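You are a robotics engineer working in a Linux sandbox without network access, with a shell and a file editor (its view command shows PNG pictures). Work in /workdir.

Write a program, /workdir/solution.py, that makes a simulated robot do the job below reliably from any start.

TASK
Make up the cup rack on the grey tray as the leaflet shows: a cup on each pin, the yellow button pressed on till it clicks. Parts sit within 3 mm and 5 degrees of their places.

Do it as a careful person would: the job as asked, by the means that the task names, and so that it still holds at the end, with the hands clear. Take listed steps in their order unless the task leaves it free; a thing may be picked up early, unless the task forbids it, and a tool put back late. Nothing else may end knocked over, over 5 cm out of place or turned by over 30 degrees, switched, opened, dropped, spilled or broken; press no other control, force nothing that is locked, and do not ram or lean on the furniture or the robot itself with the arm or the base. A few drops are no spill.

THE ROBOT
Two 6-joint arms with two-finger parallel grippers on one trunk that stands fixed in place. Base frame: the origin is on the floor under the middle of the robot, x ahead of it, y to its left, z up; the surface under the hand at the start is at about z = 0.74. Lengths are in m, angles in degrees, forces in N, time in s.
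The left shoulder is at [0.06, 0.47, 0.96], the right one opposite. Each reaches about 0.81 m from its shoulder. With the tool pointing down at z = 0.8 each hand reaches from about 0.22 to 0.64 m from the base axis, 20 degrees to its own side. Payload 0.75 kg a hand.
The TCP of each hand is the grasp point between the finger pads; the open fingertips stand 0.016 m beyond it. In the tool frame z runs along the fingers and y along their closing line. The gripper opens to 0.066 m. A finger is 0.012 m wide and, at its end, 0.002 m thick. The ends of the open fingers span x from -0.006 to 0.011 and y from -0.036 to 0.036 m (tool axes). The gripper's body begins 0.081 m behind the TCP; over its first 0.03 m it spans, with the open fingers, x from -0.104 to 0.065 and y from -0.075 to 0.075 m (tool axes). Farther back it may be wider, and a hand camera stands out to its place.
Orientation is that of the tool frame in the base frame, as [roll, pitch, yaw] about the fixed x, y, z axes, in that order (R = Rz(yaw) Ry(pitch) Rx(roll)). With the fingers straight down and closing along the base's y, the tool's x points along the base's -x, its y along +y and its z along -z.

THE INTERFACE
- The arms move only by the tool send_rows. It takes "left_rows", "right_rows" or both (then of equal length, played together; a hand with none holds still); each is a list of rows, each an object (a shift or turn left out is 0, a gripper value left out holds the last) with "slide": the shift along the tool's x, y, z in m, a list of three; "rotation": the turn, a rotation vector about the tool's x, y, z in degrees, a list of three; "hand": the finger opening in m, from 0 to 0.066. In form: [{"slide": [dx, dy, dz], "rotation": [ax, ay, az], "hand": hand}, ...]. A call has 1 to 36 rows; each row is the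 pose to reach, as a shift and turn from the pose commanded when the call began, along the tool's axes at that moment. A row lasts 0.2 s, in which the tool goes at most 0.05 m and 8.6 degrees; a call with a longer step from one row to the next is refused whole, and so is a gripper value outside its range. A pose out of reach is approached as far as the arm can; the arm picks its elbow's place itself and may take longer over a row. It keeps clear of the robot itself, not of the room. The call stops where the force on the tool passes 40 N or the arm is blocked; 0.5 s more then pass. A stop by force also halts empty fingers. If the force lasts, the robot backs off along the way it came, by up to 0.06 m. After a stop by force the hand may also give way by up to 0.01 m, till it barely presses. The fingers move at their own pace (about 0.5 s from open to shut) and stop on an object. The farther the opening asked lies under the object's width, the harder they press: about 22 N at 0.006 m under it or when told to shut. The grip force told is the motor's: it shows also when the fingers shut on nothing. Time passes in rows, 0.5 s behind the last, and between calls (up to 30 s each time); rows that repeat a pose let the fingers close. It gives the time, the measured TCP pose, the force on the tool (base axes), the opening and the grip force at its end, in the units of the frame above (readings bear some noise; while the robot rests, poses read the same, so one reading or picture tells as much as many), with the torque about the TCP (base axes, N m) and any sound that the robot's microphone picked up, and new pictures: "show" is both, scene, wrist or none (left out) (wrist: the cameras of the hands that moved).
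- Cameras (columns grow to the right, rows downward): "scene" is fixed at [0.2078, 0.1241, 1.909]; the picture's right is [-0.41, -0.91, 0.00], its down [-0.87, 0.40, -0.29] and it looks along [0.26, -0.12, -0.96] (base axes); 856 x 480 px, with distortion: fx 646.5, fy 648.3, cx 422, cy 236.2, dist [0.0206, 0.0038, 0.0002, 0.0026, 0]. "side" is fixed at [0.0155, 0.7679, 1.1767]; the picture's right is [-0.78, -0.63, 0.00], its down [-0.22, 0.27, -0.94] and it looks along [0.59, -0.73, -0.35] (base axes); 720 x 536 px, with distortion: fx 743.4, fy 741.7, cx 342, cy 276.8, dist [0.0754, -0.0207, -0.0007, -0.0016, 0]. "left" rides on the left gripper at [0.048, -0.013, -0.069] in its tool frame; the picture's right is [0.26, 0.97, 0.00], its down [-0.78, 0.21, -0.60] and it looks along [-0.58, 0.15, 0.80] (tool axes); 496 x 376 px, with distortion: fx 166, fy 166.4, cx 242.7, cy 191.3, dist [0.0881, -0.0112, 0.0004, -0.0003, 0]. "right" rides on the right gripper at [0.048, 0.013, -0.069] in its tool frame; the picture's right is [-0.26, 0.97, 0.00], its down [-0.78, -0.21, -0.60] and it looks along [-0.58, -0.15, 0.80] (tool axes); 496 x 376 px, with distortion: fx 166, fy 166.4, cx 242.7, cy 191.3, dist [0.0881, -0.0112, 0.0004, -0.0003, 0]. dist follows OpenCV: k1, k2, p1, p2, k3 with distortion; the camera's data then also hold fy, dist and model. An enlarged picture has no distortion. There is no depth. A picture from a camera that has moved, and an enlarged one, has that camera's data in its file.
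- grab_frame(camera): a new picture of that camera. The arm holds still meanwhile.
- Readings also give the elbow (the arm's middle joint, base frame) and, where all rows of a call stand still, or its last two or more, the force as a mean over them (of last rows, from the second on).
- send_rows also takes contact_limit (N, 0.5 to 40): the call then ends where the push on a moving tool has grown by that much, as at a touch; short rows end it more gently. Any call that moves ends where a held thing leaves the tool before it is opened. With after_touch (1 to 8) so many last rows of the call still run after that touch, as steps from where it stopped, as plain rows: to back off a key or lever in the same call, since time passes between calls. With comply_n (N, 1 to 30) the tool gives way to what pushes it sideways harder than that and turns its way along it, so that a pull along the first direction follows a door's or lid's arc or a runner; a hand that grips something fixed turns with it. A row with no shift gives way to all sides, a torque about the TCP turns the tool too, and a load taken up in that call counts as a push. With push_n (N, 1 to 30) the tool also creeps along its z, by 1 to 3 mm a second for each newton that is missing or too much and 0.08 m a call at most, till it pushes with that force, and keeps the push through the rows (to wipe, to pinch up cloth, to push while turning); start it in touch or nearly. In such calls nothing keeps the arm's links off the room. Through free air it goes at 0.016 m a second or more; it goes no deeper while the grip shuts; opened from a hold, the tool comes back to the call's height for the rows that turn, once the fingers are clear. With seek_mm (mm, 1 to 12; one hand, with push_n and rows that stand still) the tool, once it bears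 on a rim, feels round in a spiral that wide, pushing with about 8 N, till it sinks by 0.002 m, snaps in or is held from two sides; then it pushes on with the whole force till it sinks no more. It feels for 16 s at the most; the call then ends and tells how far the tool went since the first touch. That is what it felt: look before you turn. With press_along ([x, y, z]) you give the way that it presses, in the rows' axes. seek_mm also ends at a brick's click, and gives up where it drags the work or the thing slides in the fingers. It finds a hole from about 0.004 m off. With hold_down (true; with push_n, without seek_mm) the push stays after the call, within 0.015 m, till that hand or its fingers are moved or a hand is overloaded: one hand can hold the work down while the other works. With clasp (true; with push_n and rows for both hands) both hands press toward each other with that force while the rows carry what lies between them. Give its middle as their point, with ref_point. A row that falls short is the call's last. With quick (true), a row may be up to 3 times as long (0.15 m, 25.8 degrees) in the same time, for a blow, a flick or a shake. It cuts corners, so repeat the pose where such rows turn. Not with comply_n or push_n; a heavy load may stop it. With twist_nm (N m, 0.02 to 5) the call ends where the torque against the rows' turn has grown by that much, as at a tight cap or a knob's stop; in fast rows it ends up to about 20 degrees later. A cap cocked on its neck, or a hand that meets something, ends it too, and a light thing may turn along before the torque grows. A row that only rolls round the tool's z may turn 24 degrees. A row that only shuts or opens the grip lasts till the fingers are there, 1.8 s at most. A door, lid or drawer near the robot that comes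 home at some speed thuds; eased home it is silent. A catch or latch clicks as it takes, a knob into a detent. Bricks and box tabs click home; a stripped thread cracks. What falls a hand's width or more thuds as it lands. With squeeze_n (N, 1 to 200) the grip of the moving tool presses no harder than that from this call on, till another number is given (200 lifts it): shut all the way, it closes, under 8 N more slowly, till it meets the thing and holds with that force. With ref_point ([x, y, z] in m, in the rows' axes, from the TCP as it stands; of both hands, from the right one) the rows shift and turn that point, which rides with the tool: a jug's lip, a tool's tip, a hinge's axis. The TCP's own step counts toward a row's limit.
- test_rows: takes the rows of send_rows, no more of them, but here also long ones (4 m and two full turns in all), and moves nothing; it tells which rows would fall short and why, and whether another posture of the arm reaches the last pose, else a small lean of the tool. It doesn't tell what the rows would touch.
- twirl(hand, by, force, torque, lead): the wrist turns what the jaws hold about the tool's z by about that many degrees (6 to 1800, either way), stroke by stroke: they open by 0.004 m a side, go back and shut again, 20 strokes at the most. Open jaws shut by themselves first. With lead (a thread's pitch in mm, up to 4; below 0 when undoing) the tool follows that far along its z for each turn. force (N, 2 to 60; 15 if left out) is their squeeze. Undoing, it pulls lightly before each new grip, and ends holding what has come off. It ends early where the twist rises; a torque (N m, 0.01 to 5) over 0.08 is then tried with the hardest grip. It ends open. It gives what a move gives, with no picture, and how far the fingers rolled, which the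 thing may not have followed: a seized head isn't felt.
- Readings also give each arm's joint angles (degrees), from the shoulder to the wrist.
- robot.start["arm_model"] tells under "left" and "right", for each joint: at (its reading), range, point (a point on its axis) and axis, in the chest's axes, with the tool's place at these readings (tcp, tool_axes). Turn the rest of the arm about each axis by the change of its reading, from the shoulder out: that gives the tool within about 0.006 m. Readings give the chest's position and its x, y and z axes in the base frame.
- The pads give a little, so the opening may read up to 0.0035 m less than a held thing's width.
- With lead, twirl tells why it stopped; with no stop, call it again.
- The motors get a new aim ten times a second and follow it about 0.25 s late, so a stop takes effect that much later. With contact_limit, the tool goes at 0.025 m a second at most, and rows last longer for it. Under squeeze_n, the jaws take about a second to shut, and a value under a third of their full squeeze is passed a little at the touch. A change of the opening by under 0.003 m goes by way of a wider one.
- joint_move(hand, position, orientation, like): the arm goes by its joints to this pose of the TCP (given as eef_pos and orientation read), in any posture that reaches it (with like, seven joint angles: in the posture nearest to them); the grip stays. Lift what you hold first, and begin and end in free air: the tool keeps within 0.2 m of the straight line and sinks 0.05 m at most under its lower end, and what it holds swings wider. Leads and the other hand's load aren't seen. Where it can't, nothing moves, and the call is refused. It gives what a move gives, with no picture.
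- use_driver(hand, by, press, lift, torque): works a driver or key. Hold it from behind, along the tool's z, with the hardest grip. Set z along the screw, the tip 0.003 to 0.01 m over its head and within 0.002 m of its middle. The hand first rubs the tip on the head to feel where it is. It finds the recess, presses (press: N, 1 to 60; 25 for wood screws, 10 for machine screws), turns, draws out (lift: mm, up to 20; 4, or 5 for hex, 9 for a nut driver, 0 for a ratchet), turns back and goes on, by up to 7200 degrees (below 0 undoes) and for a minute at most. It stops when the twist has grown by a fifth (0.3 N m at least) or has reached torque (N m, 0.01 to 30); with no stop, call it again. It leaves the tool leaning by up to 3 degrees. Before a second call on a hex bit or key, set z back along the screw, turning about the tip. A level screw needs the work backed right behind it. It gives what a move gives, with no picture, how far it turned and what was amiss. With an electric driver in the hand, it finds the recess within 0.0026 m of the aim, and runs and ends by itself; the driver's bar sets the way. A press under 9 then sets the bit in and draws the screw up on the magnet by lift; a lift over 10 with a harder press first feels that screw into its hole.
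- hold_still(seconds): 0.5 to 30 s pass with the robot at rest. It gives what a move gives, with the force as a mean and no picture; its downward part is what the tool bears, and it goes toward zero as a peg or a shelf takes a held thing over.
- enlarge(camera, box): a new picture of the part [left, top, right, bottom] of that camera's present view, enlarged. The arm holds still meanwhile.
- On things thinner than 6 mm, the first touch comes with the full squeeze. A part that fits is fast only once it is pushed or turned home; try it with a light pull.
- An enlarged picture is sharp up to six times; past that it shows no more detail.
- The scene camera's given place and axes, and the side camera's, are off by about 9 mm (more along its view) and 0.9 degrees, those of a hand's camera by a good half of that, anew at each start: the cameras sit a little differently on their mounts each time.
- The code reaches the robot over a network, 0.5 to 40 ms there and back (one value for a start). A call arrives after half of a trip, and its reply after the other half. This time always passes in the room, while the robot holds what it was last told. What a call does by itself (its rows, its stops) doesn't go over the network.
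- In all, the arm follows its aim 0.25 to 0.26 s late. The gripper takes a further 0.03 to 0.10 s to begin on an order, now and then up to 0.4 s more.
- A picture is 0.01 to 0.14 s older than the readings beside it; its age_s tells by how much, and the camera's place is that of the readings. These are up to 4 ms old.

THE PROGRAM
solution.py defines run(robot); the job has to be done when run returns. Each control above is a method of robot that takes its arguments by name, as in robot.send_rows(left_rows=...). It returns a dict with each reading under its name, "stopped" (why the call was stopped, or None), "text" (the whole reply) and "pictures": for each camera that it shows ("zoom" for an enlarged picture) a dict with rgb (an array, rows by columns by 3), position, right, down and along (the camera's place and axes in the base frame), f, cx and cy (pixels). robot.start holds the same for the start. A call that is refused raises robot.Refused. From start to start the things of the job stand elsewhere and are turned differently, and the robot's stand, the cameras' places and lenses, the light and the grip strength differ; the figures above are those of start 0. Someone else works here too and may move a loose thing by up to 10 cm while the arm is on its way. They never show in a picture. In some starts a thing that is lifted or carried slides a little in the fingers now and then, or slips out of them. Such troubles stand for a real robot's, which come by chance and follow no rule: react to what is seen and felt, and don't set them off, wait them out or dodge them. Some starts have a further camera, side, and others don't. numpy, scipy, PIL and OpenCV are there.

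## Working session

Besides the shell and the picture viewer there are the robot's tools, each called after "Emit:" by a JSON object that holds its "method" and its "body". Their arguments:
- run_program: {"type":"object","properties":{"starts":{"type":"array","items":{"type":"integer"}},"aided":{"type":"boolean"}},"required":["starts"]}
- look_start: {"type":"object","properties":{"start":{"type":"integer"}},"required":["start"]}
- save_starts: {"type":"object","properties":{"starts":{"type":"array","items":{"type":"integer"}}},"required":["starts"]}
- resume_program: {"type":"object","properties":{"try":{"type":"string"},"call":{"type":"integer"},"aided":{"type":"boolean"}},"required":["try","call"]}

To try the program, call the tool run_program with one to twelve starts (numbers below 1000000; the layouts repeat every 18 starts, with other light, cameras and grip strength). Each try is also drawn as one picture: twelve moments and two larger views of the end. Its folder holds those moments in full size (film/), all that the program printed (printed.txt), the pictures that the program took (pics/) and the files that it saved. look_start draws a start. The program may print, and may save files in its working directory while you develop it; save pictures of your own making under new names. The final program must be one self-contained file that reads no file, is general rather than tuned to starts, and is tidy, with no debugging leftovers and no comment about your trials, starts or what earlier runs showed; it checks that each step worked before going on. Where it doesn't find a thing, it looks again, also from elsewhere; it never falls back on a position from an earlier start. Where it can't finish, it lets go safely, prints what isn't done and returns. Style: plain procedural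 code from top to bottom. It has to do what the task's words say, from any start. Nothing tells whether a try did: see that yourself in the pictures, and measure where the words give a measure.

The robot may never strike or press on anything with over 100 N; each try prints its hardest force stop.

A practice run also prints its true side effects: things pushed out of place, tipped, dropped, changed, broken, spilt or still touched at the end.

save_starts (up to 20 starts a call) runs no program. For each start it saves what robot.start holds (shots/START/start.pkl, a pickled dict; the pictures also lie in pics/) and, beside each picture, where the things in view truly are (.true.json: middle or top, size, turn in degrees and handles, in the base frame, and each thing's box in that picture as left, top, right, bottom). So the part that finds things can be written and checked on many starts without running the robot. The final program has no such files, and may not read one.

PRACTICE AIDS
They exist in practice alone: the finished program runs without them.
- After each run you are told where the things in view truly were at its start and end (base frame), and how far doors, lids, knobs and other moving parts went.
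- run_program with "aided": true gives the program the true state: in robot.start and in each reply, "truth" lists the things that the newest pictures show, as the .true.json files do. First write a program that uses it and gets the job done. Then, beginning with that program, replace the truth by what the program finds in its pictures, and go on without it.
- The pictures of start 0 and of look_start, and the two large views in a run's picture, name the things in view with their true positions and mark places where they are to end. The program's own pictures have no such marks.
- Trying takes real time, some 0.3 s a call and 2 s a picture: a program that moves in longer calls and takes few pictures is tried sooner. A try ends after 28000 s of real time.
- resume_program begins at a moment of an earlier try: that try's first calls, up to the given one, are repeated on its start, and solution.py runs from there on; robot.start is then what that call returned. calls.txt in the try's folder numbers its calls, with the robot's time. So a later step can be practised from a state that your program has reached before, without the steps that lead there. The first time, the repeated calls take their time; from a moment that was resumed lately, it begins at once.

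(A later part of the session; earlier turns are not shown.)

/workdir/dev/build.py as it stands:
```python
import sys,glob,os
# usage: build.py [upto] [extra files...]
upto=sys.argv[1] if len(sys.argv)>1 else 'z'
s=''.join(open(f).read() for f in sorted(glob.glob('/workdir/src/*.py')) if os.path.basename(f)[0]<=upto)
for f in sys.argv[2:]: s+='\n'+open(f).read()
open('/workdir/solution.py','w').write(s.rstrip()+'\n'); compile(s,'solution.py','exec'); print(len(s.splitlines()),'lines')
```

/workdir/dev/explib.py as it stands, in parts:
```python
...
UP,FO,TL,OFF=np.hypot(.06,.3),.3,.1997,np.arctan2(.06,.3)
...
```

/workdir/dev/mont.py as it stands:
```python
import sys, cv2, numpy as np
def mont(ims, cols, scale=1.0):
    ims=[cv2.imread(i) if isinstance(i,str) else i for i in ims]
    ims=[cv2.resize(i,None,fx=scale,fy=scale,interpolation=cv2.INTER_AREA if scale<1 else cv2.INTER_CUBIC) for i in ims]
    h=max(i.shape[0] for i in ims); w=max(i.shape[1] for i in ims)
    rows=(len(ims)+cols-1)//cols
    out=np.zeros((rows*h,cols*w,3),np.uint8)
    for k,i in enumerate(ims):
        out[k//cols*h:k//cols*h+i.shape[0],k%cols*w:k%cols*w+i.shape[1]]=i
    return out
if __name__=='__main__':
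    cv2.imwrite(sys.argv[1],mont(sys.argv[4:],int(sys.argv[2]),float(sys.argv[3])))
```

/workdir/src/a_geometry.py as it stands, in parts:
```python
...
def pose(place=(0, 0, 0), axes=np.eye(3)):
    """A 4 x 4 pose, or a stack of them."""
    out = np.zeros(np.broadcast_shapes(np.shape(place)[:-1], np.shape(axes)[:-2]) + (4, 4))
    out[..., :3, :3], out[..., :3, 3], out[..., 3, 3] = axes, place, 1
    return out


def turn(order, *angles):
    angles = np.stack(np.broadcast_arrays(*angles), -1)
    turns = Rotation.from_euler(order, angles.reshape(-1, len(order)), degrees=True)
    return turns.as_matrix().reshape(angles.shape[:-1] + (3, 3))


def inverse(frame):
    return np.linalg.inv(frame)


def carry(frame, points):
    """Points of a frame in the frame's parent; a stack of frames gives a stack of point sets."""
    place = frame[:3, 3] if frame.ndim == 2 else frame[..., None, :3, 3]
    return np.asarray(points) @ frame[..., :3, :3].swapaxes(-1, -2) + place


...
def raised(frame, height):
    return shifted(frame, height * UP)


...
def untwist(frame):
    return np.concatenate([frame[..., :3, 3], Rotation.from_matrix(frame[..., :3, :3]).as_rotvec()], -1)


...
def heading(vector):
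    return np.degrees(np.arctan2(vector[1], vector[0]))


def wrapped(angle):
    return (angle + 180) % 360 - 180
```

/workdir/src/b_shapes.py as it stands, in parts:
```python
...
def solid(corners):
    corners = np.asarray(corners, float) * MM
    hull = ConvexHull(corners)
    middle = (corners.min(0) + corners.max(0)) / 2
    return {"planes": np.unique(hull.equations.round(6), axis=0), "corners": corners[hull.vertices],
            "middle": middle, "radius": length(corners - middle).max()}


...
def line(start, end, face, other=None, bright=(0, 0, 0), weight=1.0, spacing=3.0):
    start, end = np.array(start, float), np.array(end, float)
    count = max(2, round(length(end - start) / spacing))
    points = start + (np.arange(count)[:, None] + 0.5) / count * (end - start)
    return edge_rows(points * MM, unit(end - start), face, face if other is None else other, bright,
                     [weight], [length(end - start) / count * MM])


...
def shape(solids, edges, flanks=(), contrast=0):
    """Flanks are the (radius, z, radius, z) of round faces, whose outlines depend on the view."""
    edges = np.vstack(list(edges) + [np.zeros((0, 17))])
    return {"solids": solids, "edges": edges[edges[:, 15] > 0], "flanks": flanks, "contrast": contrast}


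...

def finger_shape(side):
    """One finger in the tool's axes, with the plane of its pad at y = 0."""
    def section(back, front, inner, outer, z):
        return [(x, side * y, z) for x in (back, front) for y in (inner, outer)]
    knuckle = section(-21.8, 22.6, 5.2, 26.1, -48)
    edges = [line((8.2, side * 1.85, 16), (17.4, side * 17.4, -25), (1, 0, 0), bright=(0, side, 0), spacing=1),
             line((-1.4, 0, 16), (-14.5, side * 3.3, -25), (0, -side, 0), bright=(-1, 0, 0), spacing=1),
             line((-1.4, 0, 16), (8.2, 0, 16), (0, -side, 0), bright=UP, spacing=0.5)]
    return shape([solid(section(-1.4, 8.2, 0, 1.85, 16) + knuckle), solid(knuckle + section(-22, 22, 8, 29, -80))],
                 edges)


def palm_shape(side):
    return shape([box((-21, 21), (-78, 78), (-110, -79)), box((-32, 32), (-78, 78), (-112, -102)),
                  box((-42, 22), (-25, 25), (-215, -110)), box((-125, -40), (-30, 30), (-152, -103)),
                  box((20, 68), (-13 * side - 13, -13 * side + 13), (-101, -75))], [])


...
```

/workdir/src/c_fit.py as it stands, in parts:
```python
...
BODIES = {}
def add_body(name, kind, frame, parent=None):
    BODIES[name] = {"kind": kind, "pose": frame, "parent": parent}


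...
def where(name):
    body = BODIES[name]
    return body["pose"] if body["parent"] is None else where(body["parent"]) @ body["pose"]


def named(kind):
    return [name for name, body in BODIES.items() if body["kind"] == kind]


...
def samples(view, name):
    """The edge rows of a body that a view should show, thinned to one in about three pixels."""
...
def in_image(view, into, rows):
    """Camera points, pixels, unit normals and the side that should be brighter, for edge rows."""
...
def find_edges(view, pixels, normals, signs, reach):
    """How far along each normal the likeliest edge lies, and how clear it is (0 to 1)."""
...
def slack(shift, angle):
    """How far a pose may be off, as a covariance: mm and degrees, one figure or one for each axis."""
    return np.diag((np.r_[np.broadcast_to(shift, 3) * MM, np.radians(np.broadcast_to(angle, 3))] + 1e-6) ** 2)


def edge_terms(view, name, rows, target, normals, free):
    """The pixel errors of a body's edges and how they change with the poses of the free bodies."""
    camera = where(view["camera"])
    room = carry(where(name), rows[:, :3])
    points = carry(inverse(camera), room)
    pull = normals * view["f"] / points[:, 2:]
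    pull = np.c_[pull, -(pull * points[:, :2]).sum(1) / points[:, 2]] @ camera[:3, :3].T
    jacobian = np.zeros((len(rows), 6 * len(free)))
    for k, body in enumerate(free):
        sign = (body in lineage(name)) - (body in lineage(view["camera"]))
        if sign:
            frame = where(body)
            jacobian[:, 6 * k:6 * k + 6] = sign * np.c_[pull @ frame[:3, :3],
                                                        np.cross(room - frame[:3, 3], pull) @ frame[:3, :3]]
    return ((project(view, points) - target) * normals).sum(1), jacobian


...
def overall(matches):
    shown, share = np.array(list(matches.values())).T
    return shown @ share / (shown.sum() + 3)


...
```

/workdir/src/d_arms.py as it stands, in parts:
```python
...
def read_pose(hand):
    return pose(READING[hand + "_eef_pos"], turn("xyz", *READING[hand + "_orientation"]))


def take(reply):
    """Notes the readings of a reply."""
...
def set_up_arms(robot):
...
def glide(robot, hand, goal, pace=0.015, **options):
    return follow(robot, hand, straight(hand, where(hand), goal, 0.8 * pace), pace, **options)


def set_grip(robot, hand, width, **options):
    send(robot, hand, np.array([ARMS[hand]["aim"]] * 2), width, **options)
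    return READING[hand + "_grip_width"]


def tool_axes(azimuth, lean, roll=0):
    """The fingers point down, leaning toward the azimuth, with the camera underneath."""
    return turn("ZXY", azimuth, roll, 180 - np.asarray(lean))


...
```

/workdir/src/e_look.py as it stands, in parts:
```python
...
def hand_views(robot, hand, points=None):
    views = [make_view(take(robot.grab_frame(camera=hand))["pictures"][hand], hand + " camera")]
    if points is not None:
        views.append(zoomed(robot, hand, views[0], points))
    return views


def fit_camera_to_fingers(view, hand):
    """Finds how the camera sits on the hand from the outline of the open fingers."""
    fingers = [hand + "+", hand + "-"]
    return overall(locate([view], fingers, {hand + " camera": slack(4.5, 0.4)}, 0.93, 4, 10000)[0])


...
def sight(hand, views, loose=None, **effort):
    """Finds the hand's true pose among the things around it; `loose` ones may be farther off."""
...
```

```bash
cd /workdir; df -h . | tail -1; python3 - <<'E'
s=open('src/b_shapes.py').read()
a=s.index('def finger_shape'); b=s.index('def palm_shape')
s=s[:a]+'''def finger_shape(side):
    """One finger in the tool's axes, with the plane of its pad at y = 0."""
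    def section(back, front, inner, outer, z):
        return [(x, side * y, z) for x in (back, front) for y in (inner, outer)]
    knuckle = section(-22.4, 23.2, 6.2, 27.7, -50)
    edges = [line((8.3, side * 2.8, 16), (17.8, side * 18.8, -26), (1, 0, 0), bright=(0, side, 0), spacing=1),
             line((-1.5, side * 0.9, 16), (-15, side * 4.3, -26), (0, -side, 0), bright=(-1, 0, 0), spacing=1),
             line((-1.5, side * 0.9, 16), (8.3, side * 0.9, 16), (0, -side, 0), bright=UP, spacing=0.5)]
    return shape([solid(section(-1.5, 8.3, 0.9, 2.8, 16) + knuckle), solid(knuckle + section(-22, 22, 8, 30, -80))],
                 edges)


'''+s[b:]
open('src/b_shapes.py','w').write(s)
s=open('src/c_fit.py').read()
s=s.replace('''def edge_terms(''','''def slack_about(name, frame, spread):
    """A body's slack, where it is known for shifts and turns in another frame of the room."""
    local = inverse(frame) @ where(name)
    back = local[:3, :3].T
    change = np.block([[back, back @ np.cross(np.eye(3), local[:3, 3]).T], [np.zeros((3, 3)), back]])
    return change @ spread @ change.T


def edge_terms(''')
s=s.replace('''def named(kind):''','''def attach(name, parent, frame=None):
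    """Lets a body ride on another, from the pose in the room that it has or is given."""
    frame = where(name) if frame is None else frame
    BODIES[name].update(parent=parent, pose=frame if parent is None else inverse(where(parent)) @ frame)


def named(kind):''')
open('src/c_fit.py','w').write(s)
E
cat > dev/harness.py <<'E'

# ======== development harness (not part of the final program)
import pickle as _pk, time as _tm, copy as _cp, os as _os, traceback as _tb
np.set_printoptions(precision=1,suppress=True,linewidth=220)
_T=open('trace.txt','w'); _S=[]; _N={'pic':0,'loc':0,'call':0}; _os.makedirs('ov',exist_ok=True); _t0=_tm.time()
def say(*a): print('[%d c%d %.0fs]'%(_N['loc'],_N['call'],_tm.time()-_t0),*a,file=_T,flush=True)
def _six(T): s=untwist(T); return np.r_[s[:3]*1e3,np.degrees(s[3:])]
def _overlay(view,names,s=1.5):
    im=np.clip(view['image'][:,:,::-1]*1.5,0,255).astype('u1'); im=cv2.resize(im,None,fx=s,fy=s,interpolation=cv2.INTER_CUBIC)
    for n in names:
        rows=samples(view,n)
        if not len(rows): continue
        _,px,nr,sg=in_image(view,inverse(where(view['camera']))@where(n),rows); off,cl=find_edges(view,px,nr,sg,1.5)
        for p,o,c in zip(px,off,cl):
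            x,y=np.round((p+.5)*s-.5).astype(int); im[max(y,0):y+2,max(x,0):x+2]=(0,255,0) if c>.2 and abs(o)<1 else (0,200,255) if c>.2 else (0,0,255)
    return im
_mv=make_view
def make_view(picture,camera):
    v=_mv(picture,camera); _N['pic']+=1; v['id']=_N['pic']
    _pk.dump((dict(picture,rgb=cv2.imencode('.png',picture['rgb'])[1]),camera),open('ov/p%03d.pkl'%v['id'],'wb')); return v
_loc=locate
def locate(views,names,free,*a,**k):
    _N['loc']+=1; _S.append((_N['loc'],_cp.deepcopy(BODIES),_cp.deepcopy(ARMS),[v['id'] for v in views],names,free,a,k)); b=next(iter(free)); P=BODIES[b]['pose']
    m,left=_loc(views,names,free,*a,**k)
    say('  locate',b,'%.2f'%overall(m),'step',_six(inverse(P)@BODIES[b]['pose']),'sd',np.sqrt(np.diag(left))*np.r_[[1e3]*3,[57.3]*3],' '.join('%s:%d/%.1f'%(n,*q) for n,q in m.items()))
    cv2.imwrite('ov/%03d.jpg'%_N['loc'],np.hstack([_overlay(v,names,1.5 if v['size'][0]<600 else 1) for v in views[:3] if v['size'][0]==views[0]['size'][0]]),[1,88])
    return m,left
class _Robot:
    def __init__(s,r): s._r=r
    def __getattr__(s,n):
        f=getattr(s._r,n)
        if n in('start','Refused'): return f
        def call(**k):
            r=f(**k); _N['call']+=1
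            if n not in('grab_frame','enlarge'):
                h=k.get('hand') or ('left' if 'left_rows' in k else 'right'); opt={a:b for a,b in k.items() if a[-4:]!='rows'}
                if n=='send_rows': opt['n']=len(k[h+'_rows'])
                extra=[l for l in r['text'].split('\n') if l.split(':')[0] not in r and l.strip()]
                say('   ',n,h[0],opt,'t%.0f'%r['time'],np.array(r[h+'_eef_pos'])*1e3,'F',r[h+'_wrist_force'],'w%.1f'%(r[h+'_grip_width']*1e3),r[h+'_grip_force'],r['stopped'] or '',{a:b for a,b in r.items() if a not in s._r.start},extra or '')
            return r
        return call
_run=run
def run(robot):
    try: _run(_Robot(robot))
    except Exception: say(_tb.format_exc()); raise
    finally: _pk.dump(_S,open('states.pkl','wb')); _pk.dump((BODIES,ARMS),open('end.pkl','wb'))
E
cat > dev/xlib.py <<'E'
PAD=np.array([3.4,0,8])*MM
def from_truth(robot):
    k=0; seen=set()
    for t in robot.start['truth']:
        kind={'rack bar':'bar','mandrel pin':'pin','trimmed cup':'cup','lot button':'button','grey set-up tray':'tray'}.get(t['name'])
        if kind and tuple(t['centre']) not in seen:
            seen.add(tuple(t['centre'])); k=len(named(kind))+1; add_body(kind+(str(k) if kind in('pin','cup') else ''),kind,pose([*t['centre'][:2],t['foot_top_z'][0]],turn('z',wrapped(2*(t['yaw']+90))/2)))
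def grip_pose(point,az,lean,roll=0): return pose(point,tool_axes(az,lean,roll))@pose(-PAD)
def begin(robot):
    set_up_arms(robot); from_truth(robot)
    for h in HANDS:
        v=make_view(robot.start['pictures'][h],h+' camera'); fit_camera_to_fingers(v,h); sight(h,[v],enough=.9,count=4,tries=12000)
def go(robot,h,T,pace=.04,**k):
    r=glide(robot,h,T,pace,**k); e=inverse(T)@where(h); say('go err',(where(h)-T)[:3,3]*1e3,_six(e)[3:],'q',ARMS[h]['joints'],'lag',ARMS[h]['lag']*10); return r
def held_fit(h,views,name,pivot=8):
    return locate(views,[name],{name:slack_about(name,where(h)@pose(PAD),slack((3,1,3),(1.5,pivot,1.5)))})[0]
E
cat > dev/x1.py <<'E'
def run(robot):
    begin(robot); h='left'; B=where('bar')
    for off in (0,40,80,120):
        attach('bar',None); B=where('bar'); az=heading(-B[:3,1])
        G=grip_pose(carry(B,[0,off*MM,.011]),az,15)
        go(robot,h,raised(G,.07),width=OPEN); sight(h,hand_views(robot,h),{'bar':slack((4,4,0),(0,0,2))})
        B=where('bar'); az=heading(-B[:3,1]); G=grip_pose(carry(B,[0,off*MM,.011]),az,15)
        go(robot,h,raised(G,.02),.02); go(robot,h,G,.01); sight(h,hand_views(robot,h)); say('at grip',_six(inverse(G)@where(h)))
        say('w',set_grip(robot,h,0)); attach('bar',h); P=BODIES['bar']['pose']
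        go(robot,h,raised(G,.03),.01); v=hand_views(robot,h); held_fit(h,v,'bar'); sight(h,v); say('OFF',off,'bar',_six(inverse(B)@where('bar')),'slip',_six(inverse(P)@BODIES['bar']['pose']))
        take(robot.hold_still(seconds=4)); v=hand_views(robot,h); held_fit(h,v,'bar'); sight(h,v); say('later',off,'bar',_six(inverse(B)@where('bar')),'slip',_six(inverse(P)@BODIES['bar']['pose']))
        go(robot,h,raised(G,-.002),.01,free=False); set_grip(robot,h,OPEN); attach('bar',None,B); go(robot,h,raised(G,.07),.02)
    T=read_pose(h); say('aim',_six(inverse(T)@ARMS[h]['aim']))
    r=take(robot.joint_move(hand=h,position=READING[h+'_eef_pos'],orientation=READING[h+'_orientation'],like=READING[h+'_joint angles'])); say(r['text']); say('after jm',_six(inverse(T)@read_pose(h)))
    ARMS[h]['aim']=T; ARMS[h]['way']*=0
    go(robot,h,raised(G,.25)); go(robot,h,raised(G,.1)); go(robot,h,raised(G,.25))
E
python3 dev/build.py e dev/xlib.py dev/x1.py dev/harness.py
```

```text
/dev/vda        252G  1.7G   80G   3% /
879 lines
```

Emit:
{"method": "run_program", "body": {"starts": [4], "aided": true}}

```text
start 4: the program ran to its end; ended at 83 s after 56 calls; force stops 0; side effects: none; picture: runs/009_start4/film.png
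truly, at the start (base frame, m): rack bar middle [0.305, 0.052, 0.749], turned 103.0 degrees; mandrel pin middle [0.51, -0.319, 0.824], turned -74.0 degrees; trimmed cup middle [0.685, 0.372, 0.784], turned -50.0 degrees; mandrel pin middle [0.567, -0.302, 0.824], turned -74.0 degrees; trimmed cup middle [0.438, 0.199, 0.784], turned 63.0 degrees; mandrel pin middle [0.625, -0.286, 0.824], turned -74.0 degrees; trimmed cup middle [0.588, 0.365, 0.784], turned 115.0 degrees; mandrel pin middle [0.555, -0.368, 0.824], turned -74.0 degrees; trimmed cup middle [0.405, 0.351, 0.784], turned 168.0 degrees; mandrel pin middle [0.613, -0.352, 0.824], turned -74.0 degrees; trimmed cup middle [0.545, 0.263, 0.784], turned -152.0 degrees; lot button middle [0.331, -0.301, 0.748], turned 87.0 degrees; grey set-up tray middle [0.488, -0.04, 0.761], turned -90.0 degrees; core plate middle [0.443, -0.63, 0.749], turned -90.0 degrees; mould base middle [0.488, -0.88, 0.805], turned -90.0 degrees; stripper plate middle [0.538, -0.63, 0.745], turned -90.0 degrees
truly, at the end (base frame, m): rack bar middle [0.301, 0.051, 0.749], turned 102.0 degrees; mandrel pin middle [0.51, -0.319, 0.824], turned -74.0 degrees; trimmed cup middle [0.685, 0.372, 0.784], turned -50.0 degrees; mandrel pin middle [0.567, -0.302, 0.824], turned -74.0 degrees; trimmed cup middle [0.438, 0.199, 0.784], turned 63.0 degrees; mandrel pin middle [0.625, -0.286, 0.824], turned -74.0 degrees; trimmed cup middle [0.588, 0.365, 0.784], turned 115.0 degrees; mandrel pin middle [0.555, -0.368, 0.824], turned -74.0 degrees; trimmed cup middle [0.405, 0.351, 0.784], turned 168.0 degrees; mandrel pin middle [0.613, -0.352, 0.824], turned -74.0 degrees; trimmed cup middle [0.545, 0.263, 0.784], turned -152.0 degrees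; lot button middle [0.331, -0.301, 0.748], turned 87.0 degrees; core plate middle [0.443, -0.63, 0.749], turned -90.0 degrees; mould base middle [0.488, -0.88, 0.805], turned -90.0 degrees; stripper plate middle [0.538, -0.63, 0.745], turned -90.0 degrees; grey set-up tray middle [0.488, -0.04, 0.761], turned -90.0 degrees
```

```bash
cd /workdir/runs/009_start4; cut -c1-230 trace.txt | grep -v send_rows | head -90; grep send_rows trace.txt | head -8 | cut -c1-250
```

```text
[1 c0 1s]   locate left camera 0.94 step [ 1.6 -2.4 -1.8 -0.1  0.1 -0.2] sd [0.6 0.4 0.4 0.3 0.3 0.1] left+:66/0.9 left-:73/1.0
[2 c0 1s]   locate left 0.84 step [-2.8  2.3  0.6 -0.8  1.3  1.3] sd [1.7 1.7 0.8 0.2 0.3 0.1] bar:225/0.9 cup1:9/0.6 cup2:38/0.9 cup4:49/0.8 cup5:25/0.8 tray:191/0.8
[3 c0 1s]   locate right camera 0.69 step [ 2.3 -7.   3.1  0.  -0.1  1.1] sd [0.6 0.4 0.6 0.3 0.4 0.2] right+:79/0.9 right-:75/0.4
[4 c0 2s]   locate right 0.65 step [ 5.6 11.1 -0.9 -1.4  0.  -3.1] sd [15.3 11.5  8.3  1.3  1.6  2.2] pin1:20/0.7
[4 c1 4s] go err [ 2.4 -1.1  4.5] [-0.4 -0.7 -0. ] q [-58.2  26.6  98.8  -7.   38.5  22.7] lag [ 0.8  2.2 -0.7  1.4  1.1 -0.9]
[5 c2 6s]   locate left 0.82 step [-1.3  0.9  0.2  0.2 -0.6  0.1] sd [0.6 0.7 0.6 0.2 0.1 0.1] bar:173/0.9 pin1:59/0.8 pin2:59/0.7 pin3:58/0.7 pin4:35/0.7 pin5:26/0.8 button:8/0.1 tray:198/0.9
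[5 c3 7s] go err [ 0.8 -0.5  2. ] [ 0.  -0.4  0.1] q [-58.2  32.9  99.8  -8.4  32.1  24.9] lag [ 1.5  0.3  0.1 -1.6 -0.4  3.3]
[5 c4 8s] go err [-0.1  1.  -1.5] [ 0.3  0.5 -0. ] q [-58.2  36.1  99.5  -8.8  30.3  25.4] lag [ 2.   2.2 -1.7 -2.6  3.6  5. ]
[6 c5 9s]   locate left 0.72 step [-0.5  0.  -0.3 -0.1  0.1  0.1] sd [0.8 0.7 0.3 0.2 0.1 0.1] bar:180/0.8 pin1:47/0.7 pin2:42/0.7 pin3:45/0.7 pin4:26/0.6 pin5:19/0.8 button:9/0.0 tray:107/0.7
[6 c5 9s] at grip [0.9 0.1 0.8 0.2 0.6 0.1]
[6 c6 10s] w 0.0397
[6 c7 12s] go err [-1.3  4.7 -9.2] [ 0.1  1.6 -0.2] q [-58.3  33.   99.7  -7.1  34.   23.3] lag [ 1.9  9.5 -2.   3.7  6.9 -1.3]
[7 c8 14s]   locate bar 0.84 step [-0.3 -0.2  0.  -0.6  0.2 -0.1] sd [0.3 0.5 0.3 0.2 1.2 0.1] bar:179/0.9
[8 c8 14s]   locate left 0.70 step [-0.3  0.   0.2  0.1  0.  -0. ] sd [0.5 0.7 0.6 0.2 0.1 0.1] pin1:54/0.8 pin2:51/0.8 pin4:28/0.8 pin5:24/0.8 button:10/0.1 tray:122/0.7
[8 c8 14s] OFF 0 bar [-0.4  4.6 21.9  0.4  0.2  0.2] slip [-0.3 -0.2  0.  -0.6  0.2 -0.1]
[8 c9 18s]     hold_still r {'seconds': 4} t17 [ 297.1 -743.4 1031.1] F [-0.4, 0.4, 0.2] w66.0 0.1  {'left_mean force': [6.62, -8.83, -12.68], 'right_mean force': [-0.52, 0.21, -0.36]} 
[9 c10 19s]   locate bar 0.85 step [-0.  -0.   0.  -0.   0.1 -0. ] sd [0.3 0.5 0.3 0.2 1.2 0.1] bar:179/0.9
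[10 c10 19s]   locate left 0.69 step [-0.1  0.   0.1  0.   0.   0. ] sd [0.4 0.7 0.6 0.2 0.1 0.1] pin1:54/0.7 pin2:51/0.8 pin4:28/0.7 pin5:24/0.8 button:10/0.0 tray:122/0.7
[10 c10 19s] later 0 bar [-1.   4.9 22.4  0.4  0.3  0.2] slip [-0.3 -0.2  0.  -0.6  0.3 -0.1]
[10 c11 21s] go err [-1.2  0.2  1.7] [ 0.1 -0.2 -0.1] q [-58.4  35.6 100.4  -9.1  29.   25.5] lag [ 1.9  9.5 -2.   3.7  6.9 -1.3]
[10 c13 24s] go err [-1.  -0.9  5.3] [-0.4 -1.1  0.2] q [-58.5  26.2  99.5  -6.9  38.2  23. ] lag [ 1.   2.5  3.3  3.1  0.4 -0.3]
[10 c14 25s] go err [ 0.8 -3.6  3.6] [-0.2 -0.9  0.2] q [-56.5  21.3 108.3  -8.5  34.7  26.5] lag [ 0.   0.6  1.8  1.6 -2.7  1.2]
[11 c15 26s]   locate left 0.79 step [ 0.3  0.1  0.1  0.  -0.1 -0. ] sd [0.4 0.7 0.5 0.2 0.1 0.1] bar:192/0.9 pin1:55/0.8 pin2:55/0.7 pin3:56/0.6 pin4:35/0.6 pin5:27/0.9 button:8/0.1 tray:231/0.8
[11 c16 27s] go err [ 0.5 -0.2  0. ] [ 0.1  0.4 -0.3] q [-56.5  28.3 109.3 -10.   28.3  28.1] lag [ 0.2  1.9 -1.5  3.1  2.1 -2.4]
[11 c17 29s] go err [ 0.5 -0.9  1.3] [-0.  -0.2 -0.1] q [-56.5  30.9 109.8 -11.6  24.8  30. ] lag [ 0.3  1.2 -2.1  1.9  2.2 -1.8]
[12 c18 30s]   locate left 0.73 step [-0.3  0.2 -0.3 -0.1  0.1  0.1] sd [0.8 0.7 0.3 0.2 0.1 0.1] bar:205/0.8 pin1:50/0.7 pin2:44/0.7 pin3:48/0.6 pin4:28/0.7 pin5:21/0.7 button:9/0.0 tray:96/0.7
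[12 c18 30s] at grip [-1.6  0.5 -1.2 -0.1 -0.1  0. ]
[12 c19 31s] w 0.0397
[12 c20 33s] go err [-2.8  5.  -8.1] [0.4 1.3 0.3] q [-56.5  27.5 110.2  -9.9  29.1  28.6] lag [0.5 7.  0.3 3.4 3.7 0.2]
[13 c21 33s]   locate bar 0.89 step [-0.1  1.  -3.1  4.2  0.2 -0.3] sd [0.3 0.3 0.2 0.1 0.9 0.1] bar:193/0.9
[14 c21 34s]   locate left 0.67 step [ 0.4 -0.2  0.1 -0.  -0.1 -0. ] sd [0.6 0.9 0.6 0.2 0.1 0.1] pin1:55/0.7 pin2:49/0.8 pin4:32/0.8 pin5:27/0.8 button:9/0.0 tray:108/0.6
[14 c21 34s] OFF 40 bar [-2.5  8.3 16.5  5.5  0.6 -0.6] slip [-0.1  1.  -3.1  4.2  0.2 -0.3]
[14 c22 37s]     hold_still r {'seconds': 4} t34 [ 297.2 -743.3 1031.2] F [0.1, 0.4, -0.6] w66.0 0.0  {'left_mean force': [5.05, -7.93, -12.61], 'right_mean force': [-0.35, 0.02, -0.23]} 
[15 c23 39s]   locate bar 0.89 step [-0.   0.  -0.1  0.2  0.1 -0. ] sd [0.3 0.3 0.2 0.1 0.9 0.1] bar:193/0.9
[16 c23 39s]   locate left 0.67 step [ 0.2  0.   0.1  0.  -0.  -0. ] sd [0.5 0.8 0.6 0.2 0.1 0.1] pin1:55/0.7 pin2:48/0.8 pin4:32/0.7 pin5:26/0.8 button:9/0.0 tray:113/0.6
[16 c23 39s] later 40 bar [-2.6  9.1 17.1  5.7  0.6 -0.6] slip [-0.2  1.1 -3.2  4.3  0.2 -0.3]
[16 c24 41s] go err [0.9 0.9 3.4] [-0.1  0.1 -0.2] q [-56.4  30.8 109.9 -11.3  24.9  29.7] lag [0.5 7.  0.3 3.4 3.7 0.2]
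[16 c26 43s] go err [ 1.4 -0.   6.4] [-0.6 -0.9 -0.1] q [-56.5  20.5 109.   -8.1  34.8  26. ] lag [ 0.6 -0.6  3.7  5.5  0.  -2.1]
[16 c27 44s] go err [ 0.3 -4.2  3.7] [-0.1 -0.6 -0.3] q [-54.5  16.1 116.9 -10.2  32.1  29.8] lag [-1.4 -1.9  0.1  5.2  0.8 -6.4]
[17 c28 45s]   locate left 0.81 step [-0.1 -0.1 -0.1  0.1 -0.1  0.1] sd [0.4 0.9 0.6 0.2 0.1 0.1] bar:189/0.9 pin1:52/0.7 pin2:51/0.7 cup2:17/0.9 pin3:52/0.8 pin4:42/0.8 pin5:27/0.7 button:6/0.0 tray:172/0.8
[17 c29 46s] go err [ 1.8  0.4 -1.4] [0.1 0.1 0.1] q [-53.8  23.9 118.5 -13.6  23.8  34.8] lag [ 0.8  0.5 -1.8  3.   1.7 -1.2]
[17 c30 47s] go err [ 0.9 -0.8  0.5] [ 0.   0.1 -0.5] q [-54.1  26.8 118.5 -15.   20.9  35.5] lag [ 1.   1.2 -3.8  4.9  4.7 -6. ]
[18 c31 48s]   locate left 0.76 step [-0.3 -0.2  0.1 -0.   0.1 -0. ] sd [0.6 0.9 0.3 0.2 0.1 0.1] bar:213/0.8 pin1:45/0.7 pin2:42/0.8 pin3:44/0.7 pin4:38/0.8 pin5:20/0.8 button:9/0.0 tray:89/0.7
[18 c31 48s] at grip [-1.4  0.6 -0.1  0.   0.2 -0.5]
[18 c32 49s] w 0.04
[18 c33 52s] go err [-3.7  2.  -4.5] [ 0.5  0.6 -0.1] q [-54.2  22.4 119.1 -13.3  25.1  33.8] lag [ 0.3  4.5 -1.6  1.5  4.9 -4. ]
[19 c34 54s]   locate bar 0.88 step [ 0.1  1.3 -6.8  5.   0.1  0. ] sd [0.3 0.1 0.3 0.1 0.8 0.1] bar:202/0.9
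[20 c34 54s]   locate left 0.70 step [-0.1 -0.   0.1  0.  -0.1  0. ] sd [0.4 1.  0.7 0.2 0.1 0.1] pin1:58/0.7 pin2:54/0.7 cup2:11/0.9 pin3:40/0.8 pin4:50/0.8 pin5:29/0.8 button:7/0.0 tray:142/0.6
[20 c34 54s] OFF 80 bar [-4.   6.  17.6  5.7  0.6 -0.4] slip [ 0.1  1.3 -6.8  5.   0.1  0. ]
[20 c35 60s]     hold_still r {'seconds': 4} t52 [ 297.3 -743.2 1031.2] F [-0.6, 1.4, 0.5] w66.0 0.0  {'left_mean force': [1.26, -2.56, -11.34], 'right_mean force': [-0.16, 0.19, -0.04]} 
[21 c36 61s]   locate bar 0.89 step [ 0.   0.1 -0.4  0.3  0.   0. ] sd [0.3 0.1 0.3 0.1 0.8 0.1] bar:202/0.9
[22 c36 62s]   locate left 0.70 step [ 0.1  0.1  0.1  0.   0.  -0. ] sd [0.3 0.9 0.7 0.2 0.1 0.1] pin1:58/0.7 pin2:58/0.8 cup2:11/1.0 pin3:40/0.8 pin4:48/0.8 pin5:28/0.8 button:7/0.0 tray:143/0.6
[22 c36 62s] later 80 bar [-3.7  5.7 18.3  5.9  0.6 -0.5] slip [ 0.1  1.4 -7.2  5.3  0.1  0. ]
[22 c37 64s] go err [ 0.  -1.   2.2] [-0.1 -0.4  0.4] q [-54.1  26.6 119.1 -15.7  20.   37. ] lag [ 0.3  4.5 -1.6  1.5  4.9 -4. ]
[22 c39 66s] go err [-0.5 -0.2  3.1] [-0.3 -0.5  0.7] q [-54.2  15.6 117.9 -10.1  31.6  31.1] lag [-0.3  0.   0.9  1.7  2.6 -0. ]
[22 c40 68s] go err [ 1.5 -3.8  3.8] [-0.3 -1.  -0.1] q [-51.4  10.7 125.6 -12.6  28.9  35.4] lag [-1.3 -2.6 -0.7 -0.7 -0.5 -0. ]
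[23 c41 68s]   locate left 0.78 step [ 0.2 -1.  -0.1 -0.1 -0.  -0. ] sd [0.6 1.  0.5 0.2 0.1 0.1] bar:213/0.9 pin1:49/0.7 pin2:48/0.7 cup2:84/0.6 pin3:47/0.8 pin4:41/0.7 pin5:29/0.8 button:6/0.0 tray:111/0.7
[23 c42 69s] go err [-0.1 -0.1 -1.2] [ 0.3 -0.2 -0.1] q [-50.9  19.4 127.3 -19.2  20.2  43.8] lag [-0.3 -1.1 -0.3 -8.7 -1.6  8.3]
[23 c43 70s] go err [-0.2  1.8 -0.4] [ 0.2  0.4 -0.1] q [-50.9  22.7 127.3 -21.1  17.4  45.9] lag [ 0.5 -1.1 -0.3 -5.6  1.4  5.8]
[24 c44 71s]   locate left 0.74 step [-0.1  0.   0.1 -0.1  0.1 -0.1] sd [0.9 1.  0.3 0.2 0.1 0.1] bar:224/0.8 pin1:42/0.7 pin2:41/0.7 pin3:42/0.8 pin4:35/0.8 pin5:23/0.8 button:6/0.0 tray:72/0.6
[24 c44 71s] at grip [ 1.7  0.2 -0.   0.1  0.5 -0.2]
[24 c45 73s] w 0.0397
[24 c46 76s] go err [-1.8  3.4 -3.8] [ 0.2  0.9 -0.1] q [-51.   17.9 127.3 -16.2  22.3  40.6] lag [ 0.4  2.   0.6 -0.2  3.1  0.3]
[25 c47 77s]   locate bar 0.86 step [ -0.2   1.1 -11.    5.1   0.1  -0.2] sd [0.4 0.2 0.3 0.1 0.7 0.1] bar:209/0.9
[26 c47 77s]   locate left 0.73 step [-0.1 -0.2  0.   0.  -0.1  0. ] sd [0.9 1.1 0.9 0.2 0.1 0.1] pin1:55/0.7 pin2:53/0.8 cup2:16/0.9 pin3:53/0.7 pin4:45/0.8 pin5:31/0.8 button:6/0.0 tray:69/0.7
[26 c47 77s] OFF 120 bar [-1.7  2.5 16.   5.2  0.5 -0.1] slip [ -0.2   1.1 -11.    5.1   0.1  -0.2]
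[26 c48 80s]     hold_still r {'seconds': 4} t70 [ 297.3 -743.2 1031.2] F [0.1, -0.6, -0.6] w66.0 0.1  {'left_mean force': [0.82, 0.17, -10.88], 'right_mean force': [-0.2, 0.07, 0.03]} 
[27 c49 82s]   locate bar 0.87 step [-0.   0.  -0.5  0.2 -0.  -0. ] sd [0.4 0.2 0.3 0.1 0.7 0.1] bar:208/0.9
[28 c49 82s]   locate left 0.71 step [ 0.1 -0.2 -0.  -0.  -0.   0. ] sd [0.8 1.1 0.9 0.2 0.1 0.1] pin1:55/0.7 pin2:53/0.7 cup2:17/0.9 pin3:54/0.7 pin4:46/0.8 pin5:31/0.8 button:6/0.0 tray:70/0.7
[28 c49 82s] later 120 bar [-1.6  2.  16.6  5.4  0.5 -0.1] slip [ -0.2   1.2 -11.6   5.3   0.1  -0.2]
[28 c50 84s] go err [-0.4  0.4  1.3] [ 0.1 -0.   0.3] q [-51.   22.8 127.4 -22.   16.9  47.1] lag [ 0.4  2.   0.6 -0.2  3.1  0.3]
[28 c52 86s] go err [ 1.4 -1.2  3. ] [-0.4 -0.7  0.2] q [-51.1  10.6 126.  -12.8  29.   36.8] lag [ 0.4 -1.5  1.6 -0.8 -0.3  1.6]
[28 c52 86s] aim [-4.9  0.2 -3.7 -0.2 -0.5  0.1]
[28 c53 88s]     joint_move l {'hand': 'left', 'position': [0.277, 0.1673, 0.8344], 'orientation': [178.9, 16.2, 102.4], 'like': [51.1, 10.6, 0.0, 125.9, 12.7, 29.1, -36.7]} t77 [276.5 167.8 833. ] F [0.8, -0.4, 3.4] w65.7 0.1  {}
[28 c53 88s] time: 77.4
left_eef_pos: [0.2765, 0.1678, 0.833]
left_orientation: [179.0, 16.0, 102.5]
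left_wrist_force: [0.8, -0.4, 3.4]
left_wrist_torque: [-0.07, -0.02, 0.0]
left_grip_width: 0.0657
left_grip_force: 0.1
left_joint angles: [51.1, 10.8, 0.0, 125.9, 12.7, 29.1, -36.7]
left_elbow: [0.132, 0.3809, 1.243]
right_eef_pos: [0.2973, -0.7432, 1.0312]
right_orientation: [179.0, -1.2, 180.0]
right_wrist_force: [-0.8, 0.5, 0.2]
right_wrist_torque: [0.03, 0.0, 0.03]
right_grip_width: 0.066
right_grip_force: 0.1
right_joint angles: [-48.9, 1.8, 0.0, 93.5, -0.3, 86.4, -48.9]
[4 c1 4s]     send_rows l {'n': 21} t6 [304.7  47.3 835.9] F [0.3, -1.3, 4.0] w66.0 0.1  {"left joints allow a turn about the tool's z of": [150.0, -190.0]} 
[5 c3 7s]     send_rows l {'n': 5} t8 [303.2  48.3 783.5] F [1.3, -1.6, 2.9] w66.0 0.0  {"left joints allow a turn about the tool's z of": [150.0, -200.0]} 
[5 c4 8s]     send_rows l {'n': 4} t9 [302.3  49.8 760.1] F [-4.2, 8.0, 4.3] w66.0 0.1  {"left joints allow a turn about the tool's z of": [150.0, -200.0]} 
[6 c6 10s]     send_rows l {'n': 2} t11 [302.5  49.4 760. ] F [-5.8, 10.5, 4.4] w39.7 33.0  {'left_mean force': [-5.26, 8.58, 4.12], 'right_mean force': [-0.72, 0.58, -0.53], "left joints allow a turn about the tool's z of": [150.0, -200.0]} 
[6 c7 12s]     send_rows l {'n': 6} t12 [301.   53.7 781.9] F [7.4, -9.5, -12.5] w40.0 32.9  {"left joints allow a turn about the tool's z of": [150.0, -200.0]} 
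[10 c11 21s]     send_rows l {'n': 6} t19 [301.   49.6 761.1] F [0.7, -0.4, -0.8] w40.0 33.1  {"left joints allow a turn about the tool's z of": [150.0, -200.0]} 
[10 c12 23s]     send_rows l {'n': 2} t20 [302.   48.  761.6] F [0.7, -0.4, -0.5] w66.0 0.1  {'left_mean force': [0.83, -1.38, 0.48], 'right_mean force': [-0.33, 0.14, -0.15], "left joints allow a turn about the tool's z of": [150.0, -200.0]} 
[10 c13 24s]     send_rows l {'n': 7} t22 [301.3  48.3 836.5] F [0.2, 0.5, -5.7] w66.0 0.0  {"left joints allow a turn about the tool's z of": [150.0, -190.0]} 
```

```bash
cd /workdir/runs/009_start4; tail -7 trace.txt | cut -c1-170; python3 ../../dev/mont.py ../../dev/a.png 2 1 ov/003.jpg ov/005.jpg ov/007.jpg ov/008.jpg
```

```text
[28 c53 88s] after jm [ 1.  -0.4  1.2  0.1  0.2 -0.1]
[28 c54 89s]     send_rows l {'n': 7} t79 [ 273.6  172.5 1002.9] F [-0.2, 0.0, -5.8] w65.7 0.1  {"left joints allow a turn about the tool's z of": [140.0, -200.0]} 
[28 c54 89s] go err [-2.3  4.5 -8.3] [0.5 1.5 0.1] q [-51.1  -5.8 108.8  -6.5  64.3  28.2] lag [0.4 0.6 9.  1.4 0.9 2.2]
[28 c55 90s]     send_rows l {'n': 7} t81 [278.8 165.2 859.7] F [1.2, -0.8, 4.6] w65.7 0.0  {"left joints allow a turn about the tool's z of": [140.0, -210.0]} 
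[28 c55 90s] go err [ 3.3 -3.1 -1.6] [ 0.   0.4 -0.5] q [-51.1   7.8 123.1 -10.4  35.7  33.5] lag [ 0.5  8.   0.6  4.1  4.4 -3.2]
[28 c56 91s]     send_rows l {'n': 7} t83 [ 272.9  169.4 1010.1] F [0.5, -0.9, -5.7] w65.7 0.1  {"left joints allow a turn about the tool's z of": [140.0, -200.0]} 
[28 c56 91s] go err [-3.   1.4 -1.2] [ 0.5 -0.1  0.3] q [-51.1  -6.5 108.5  -7.3  64.   28.6] lag [0.6 5.1 5.5 0.4 3.6 0.7]
```

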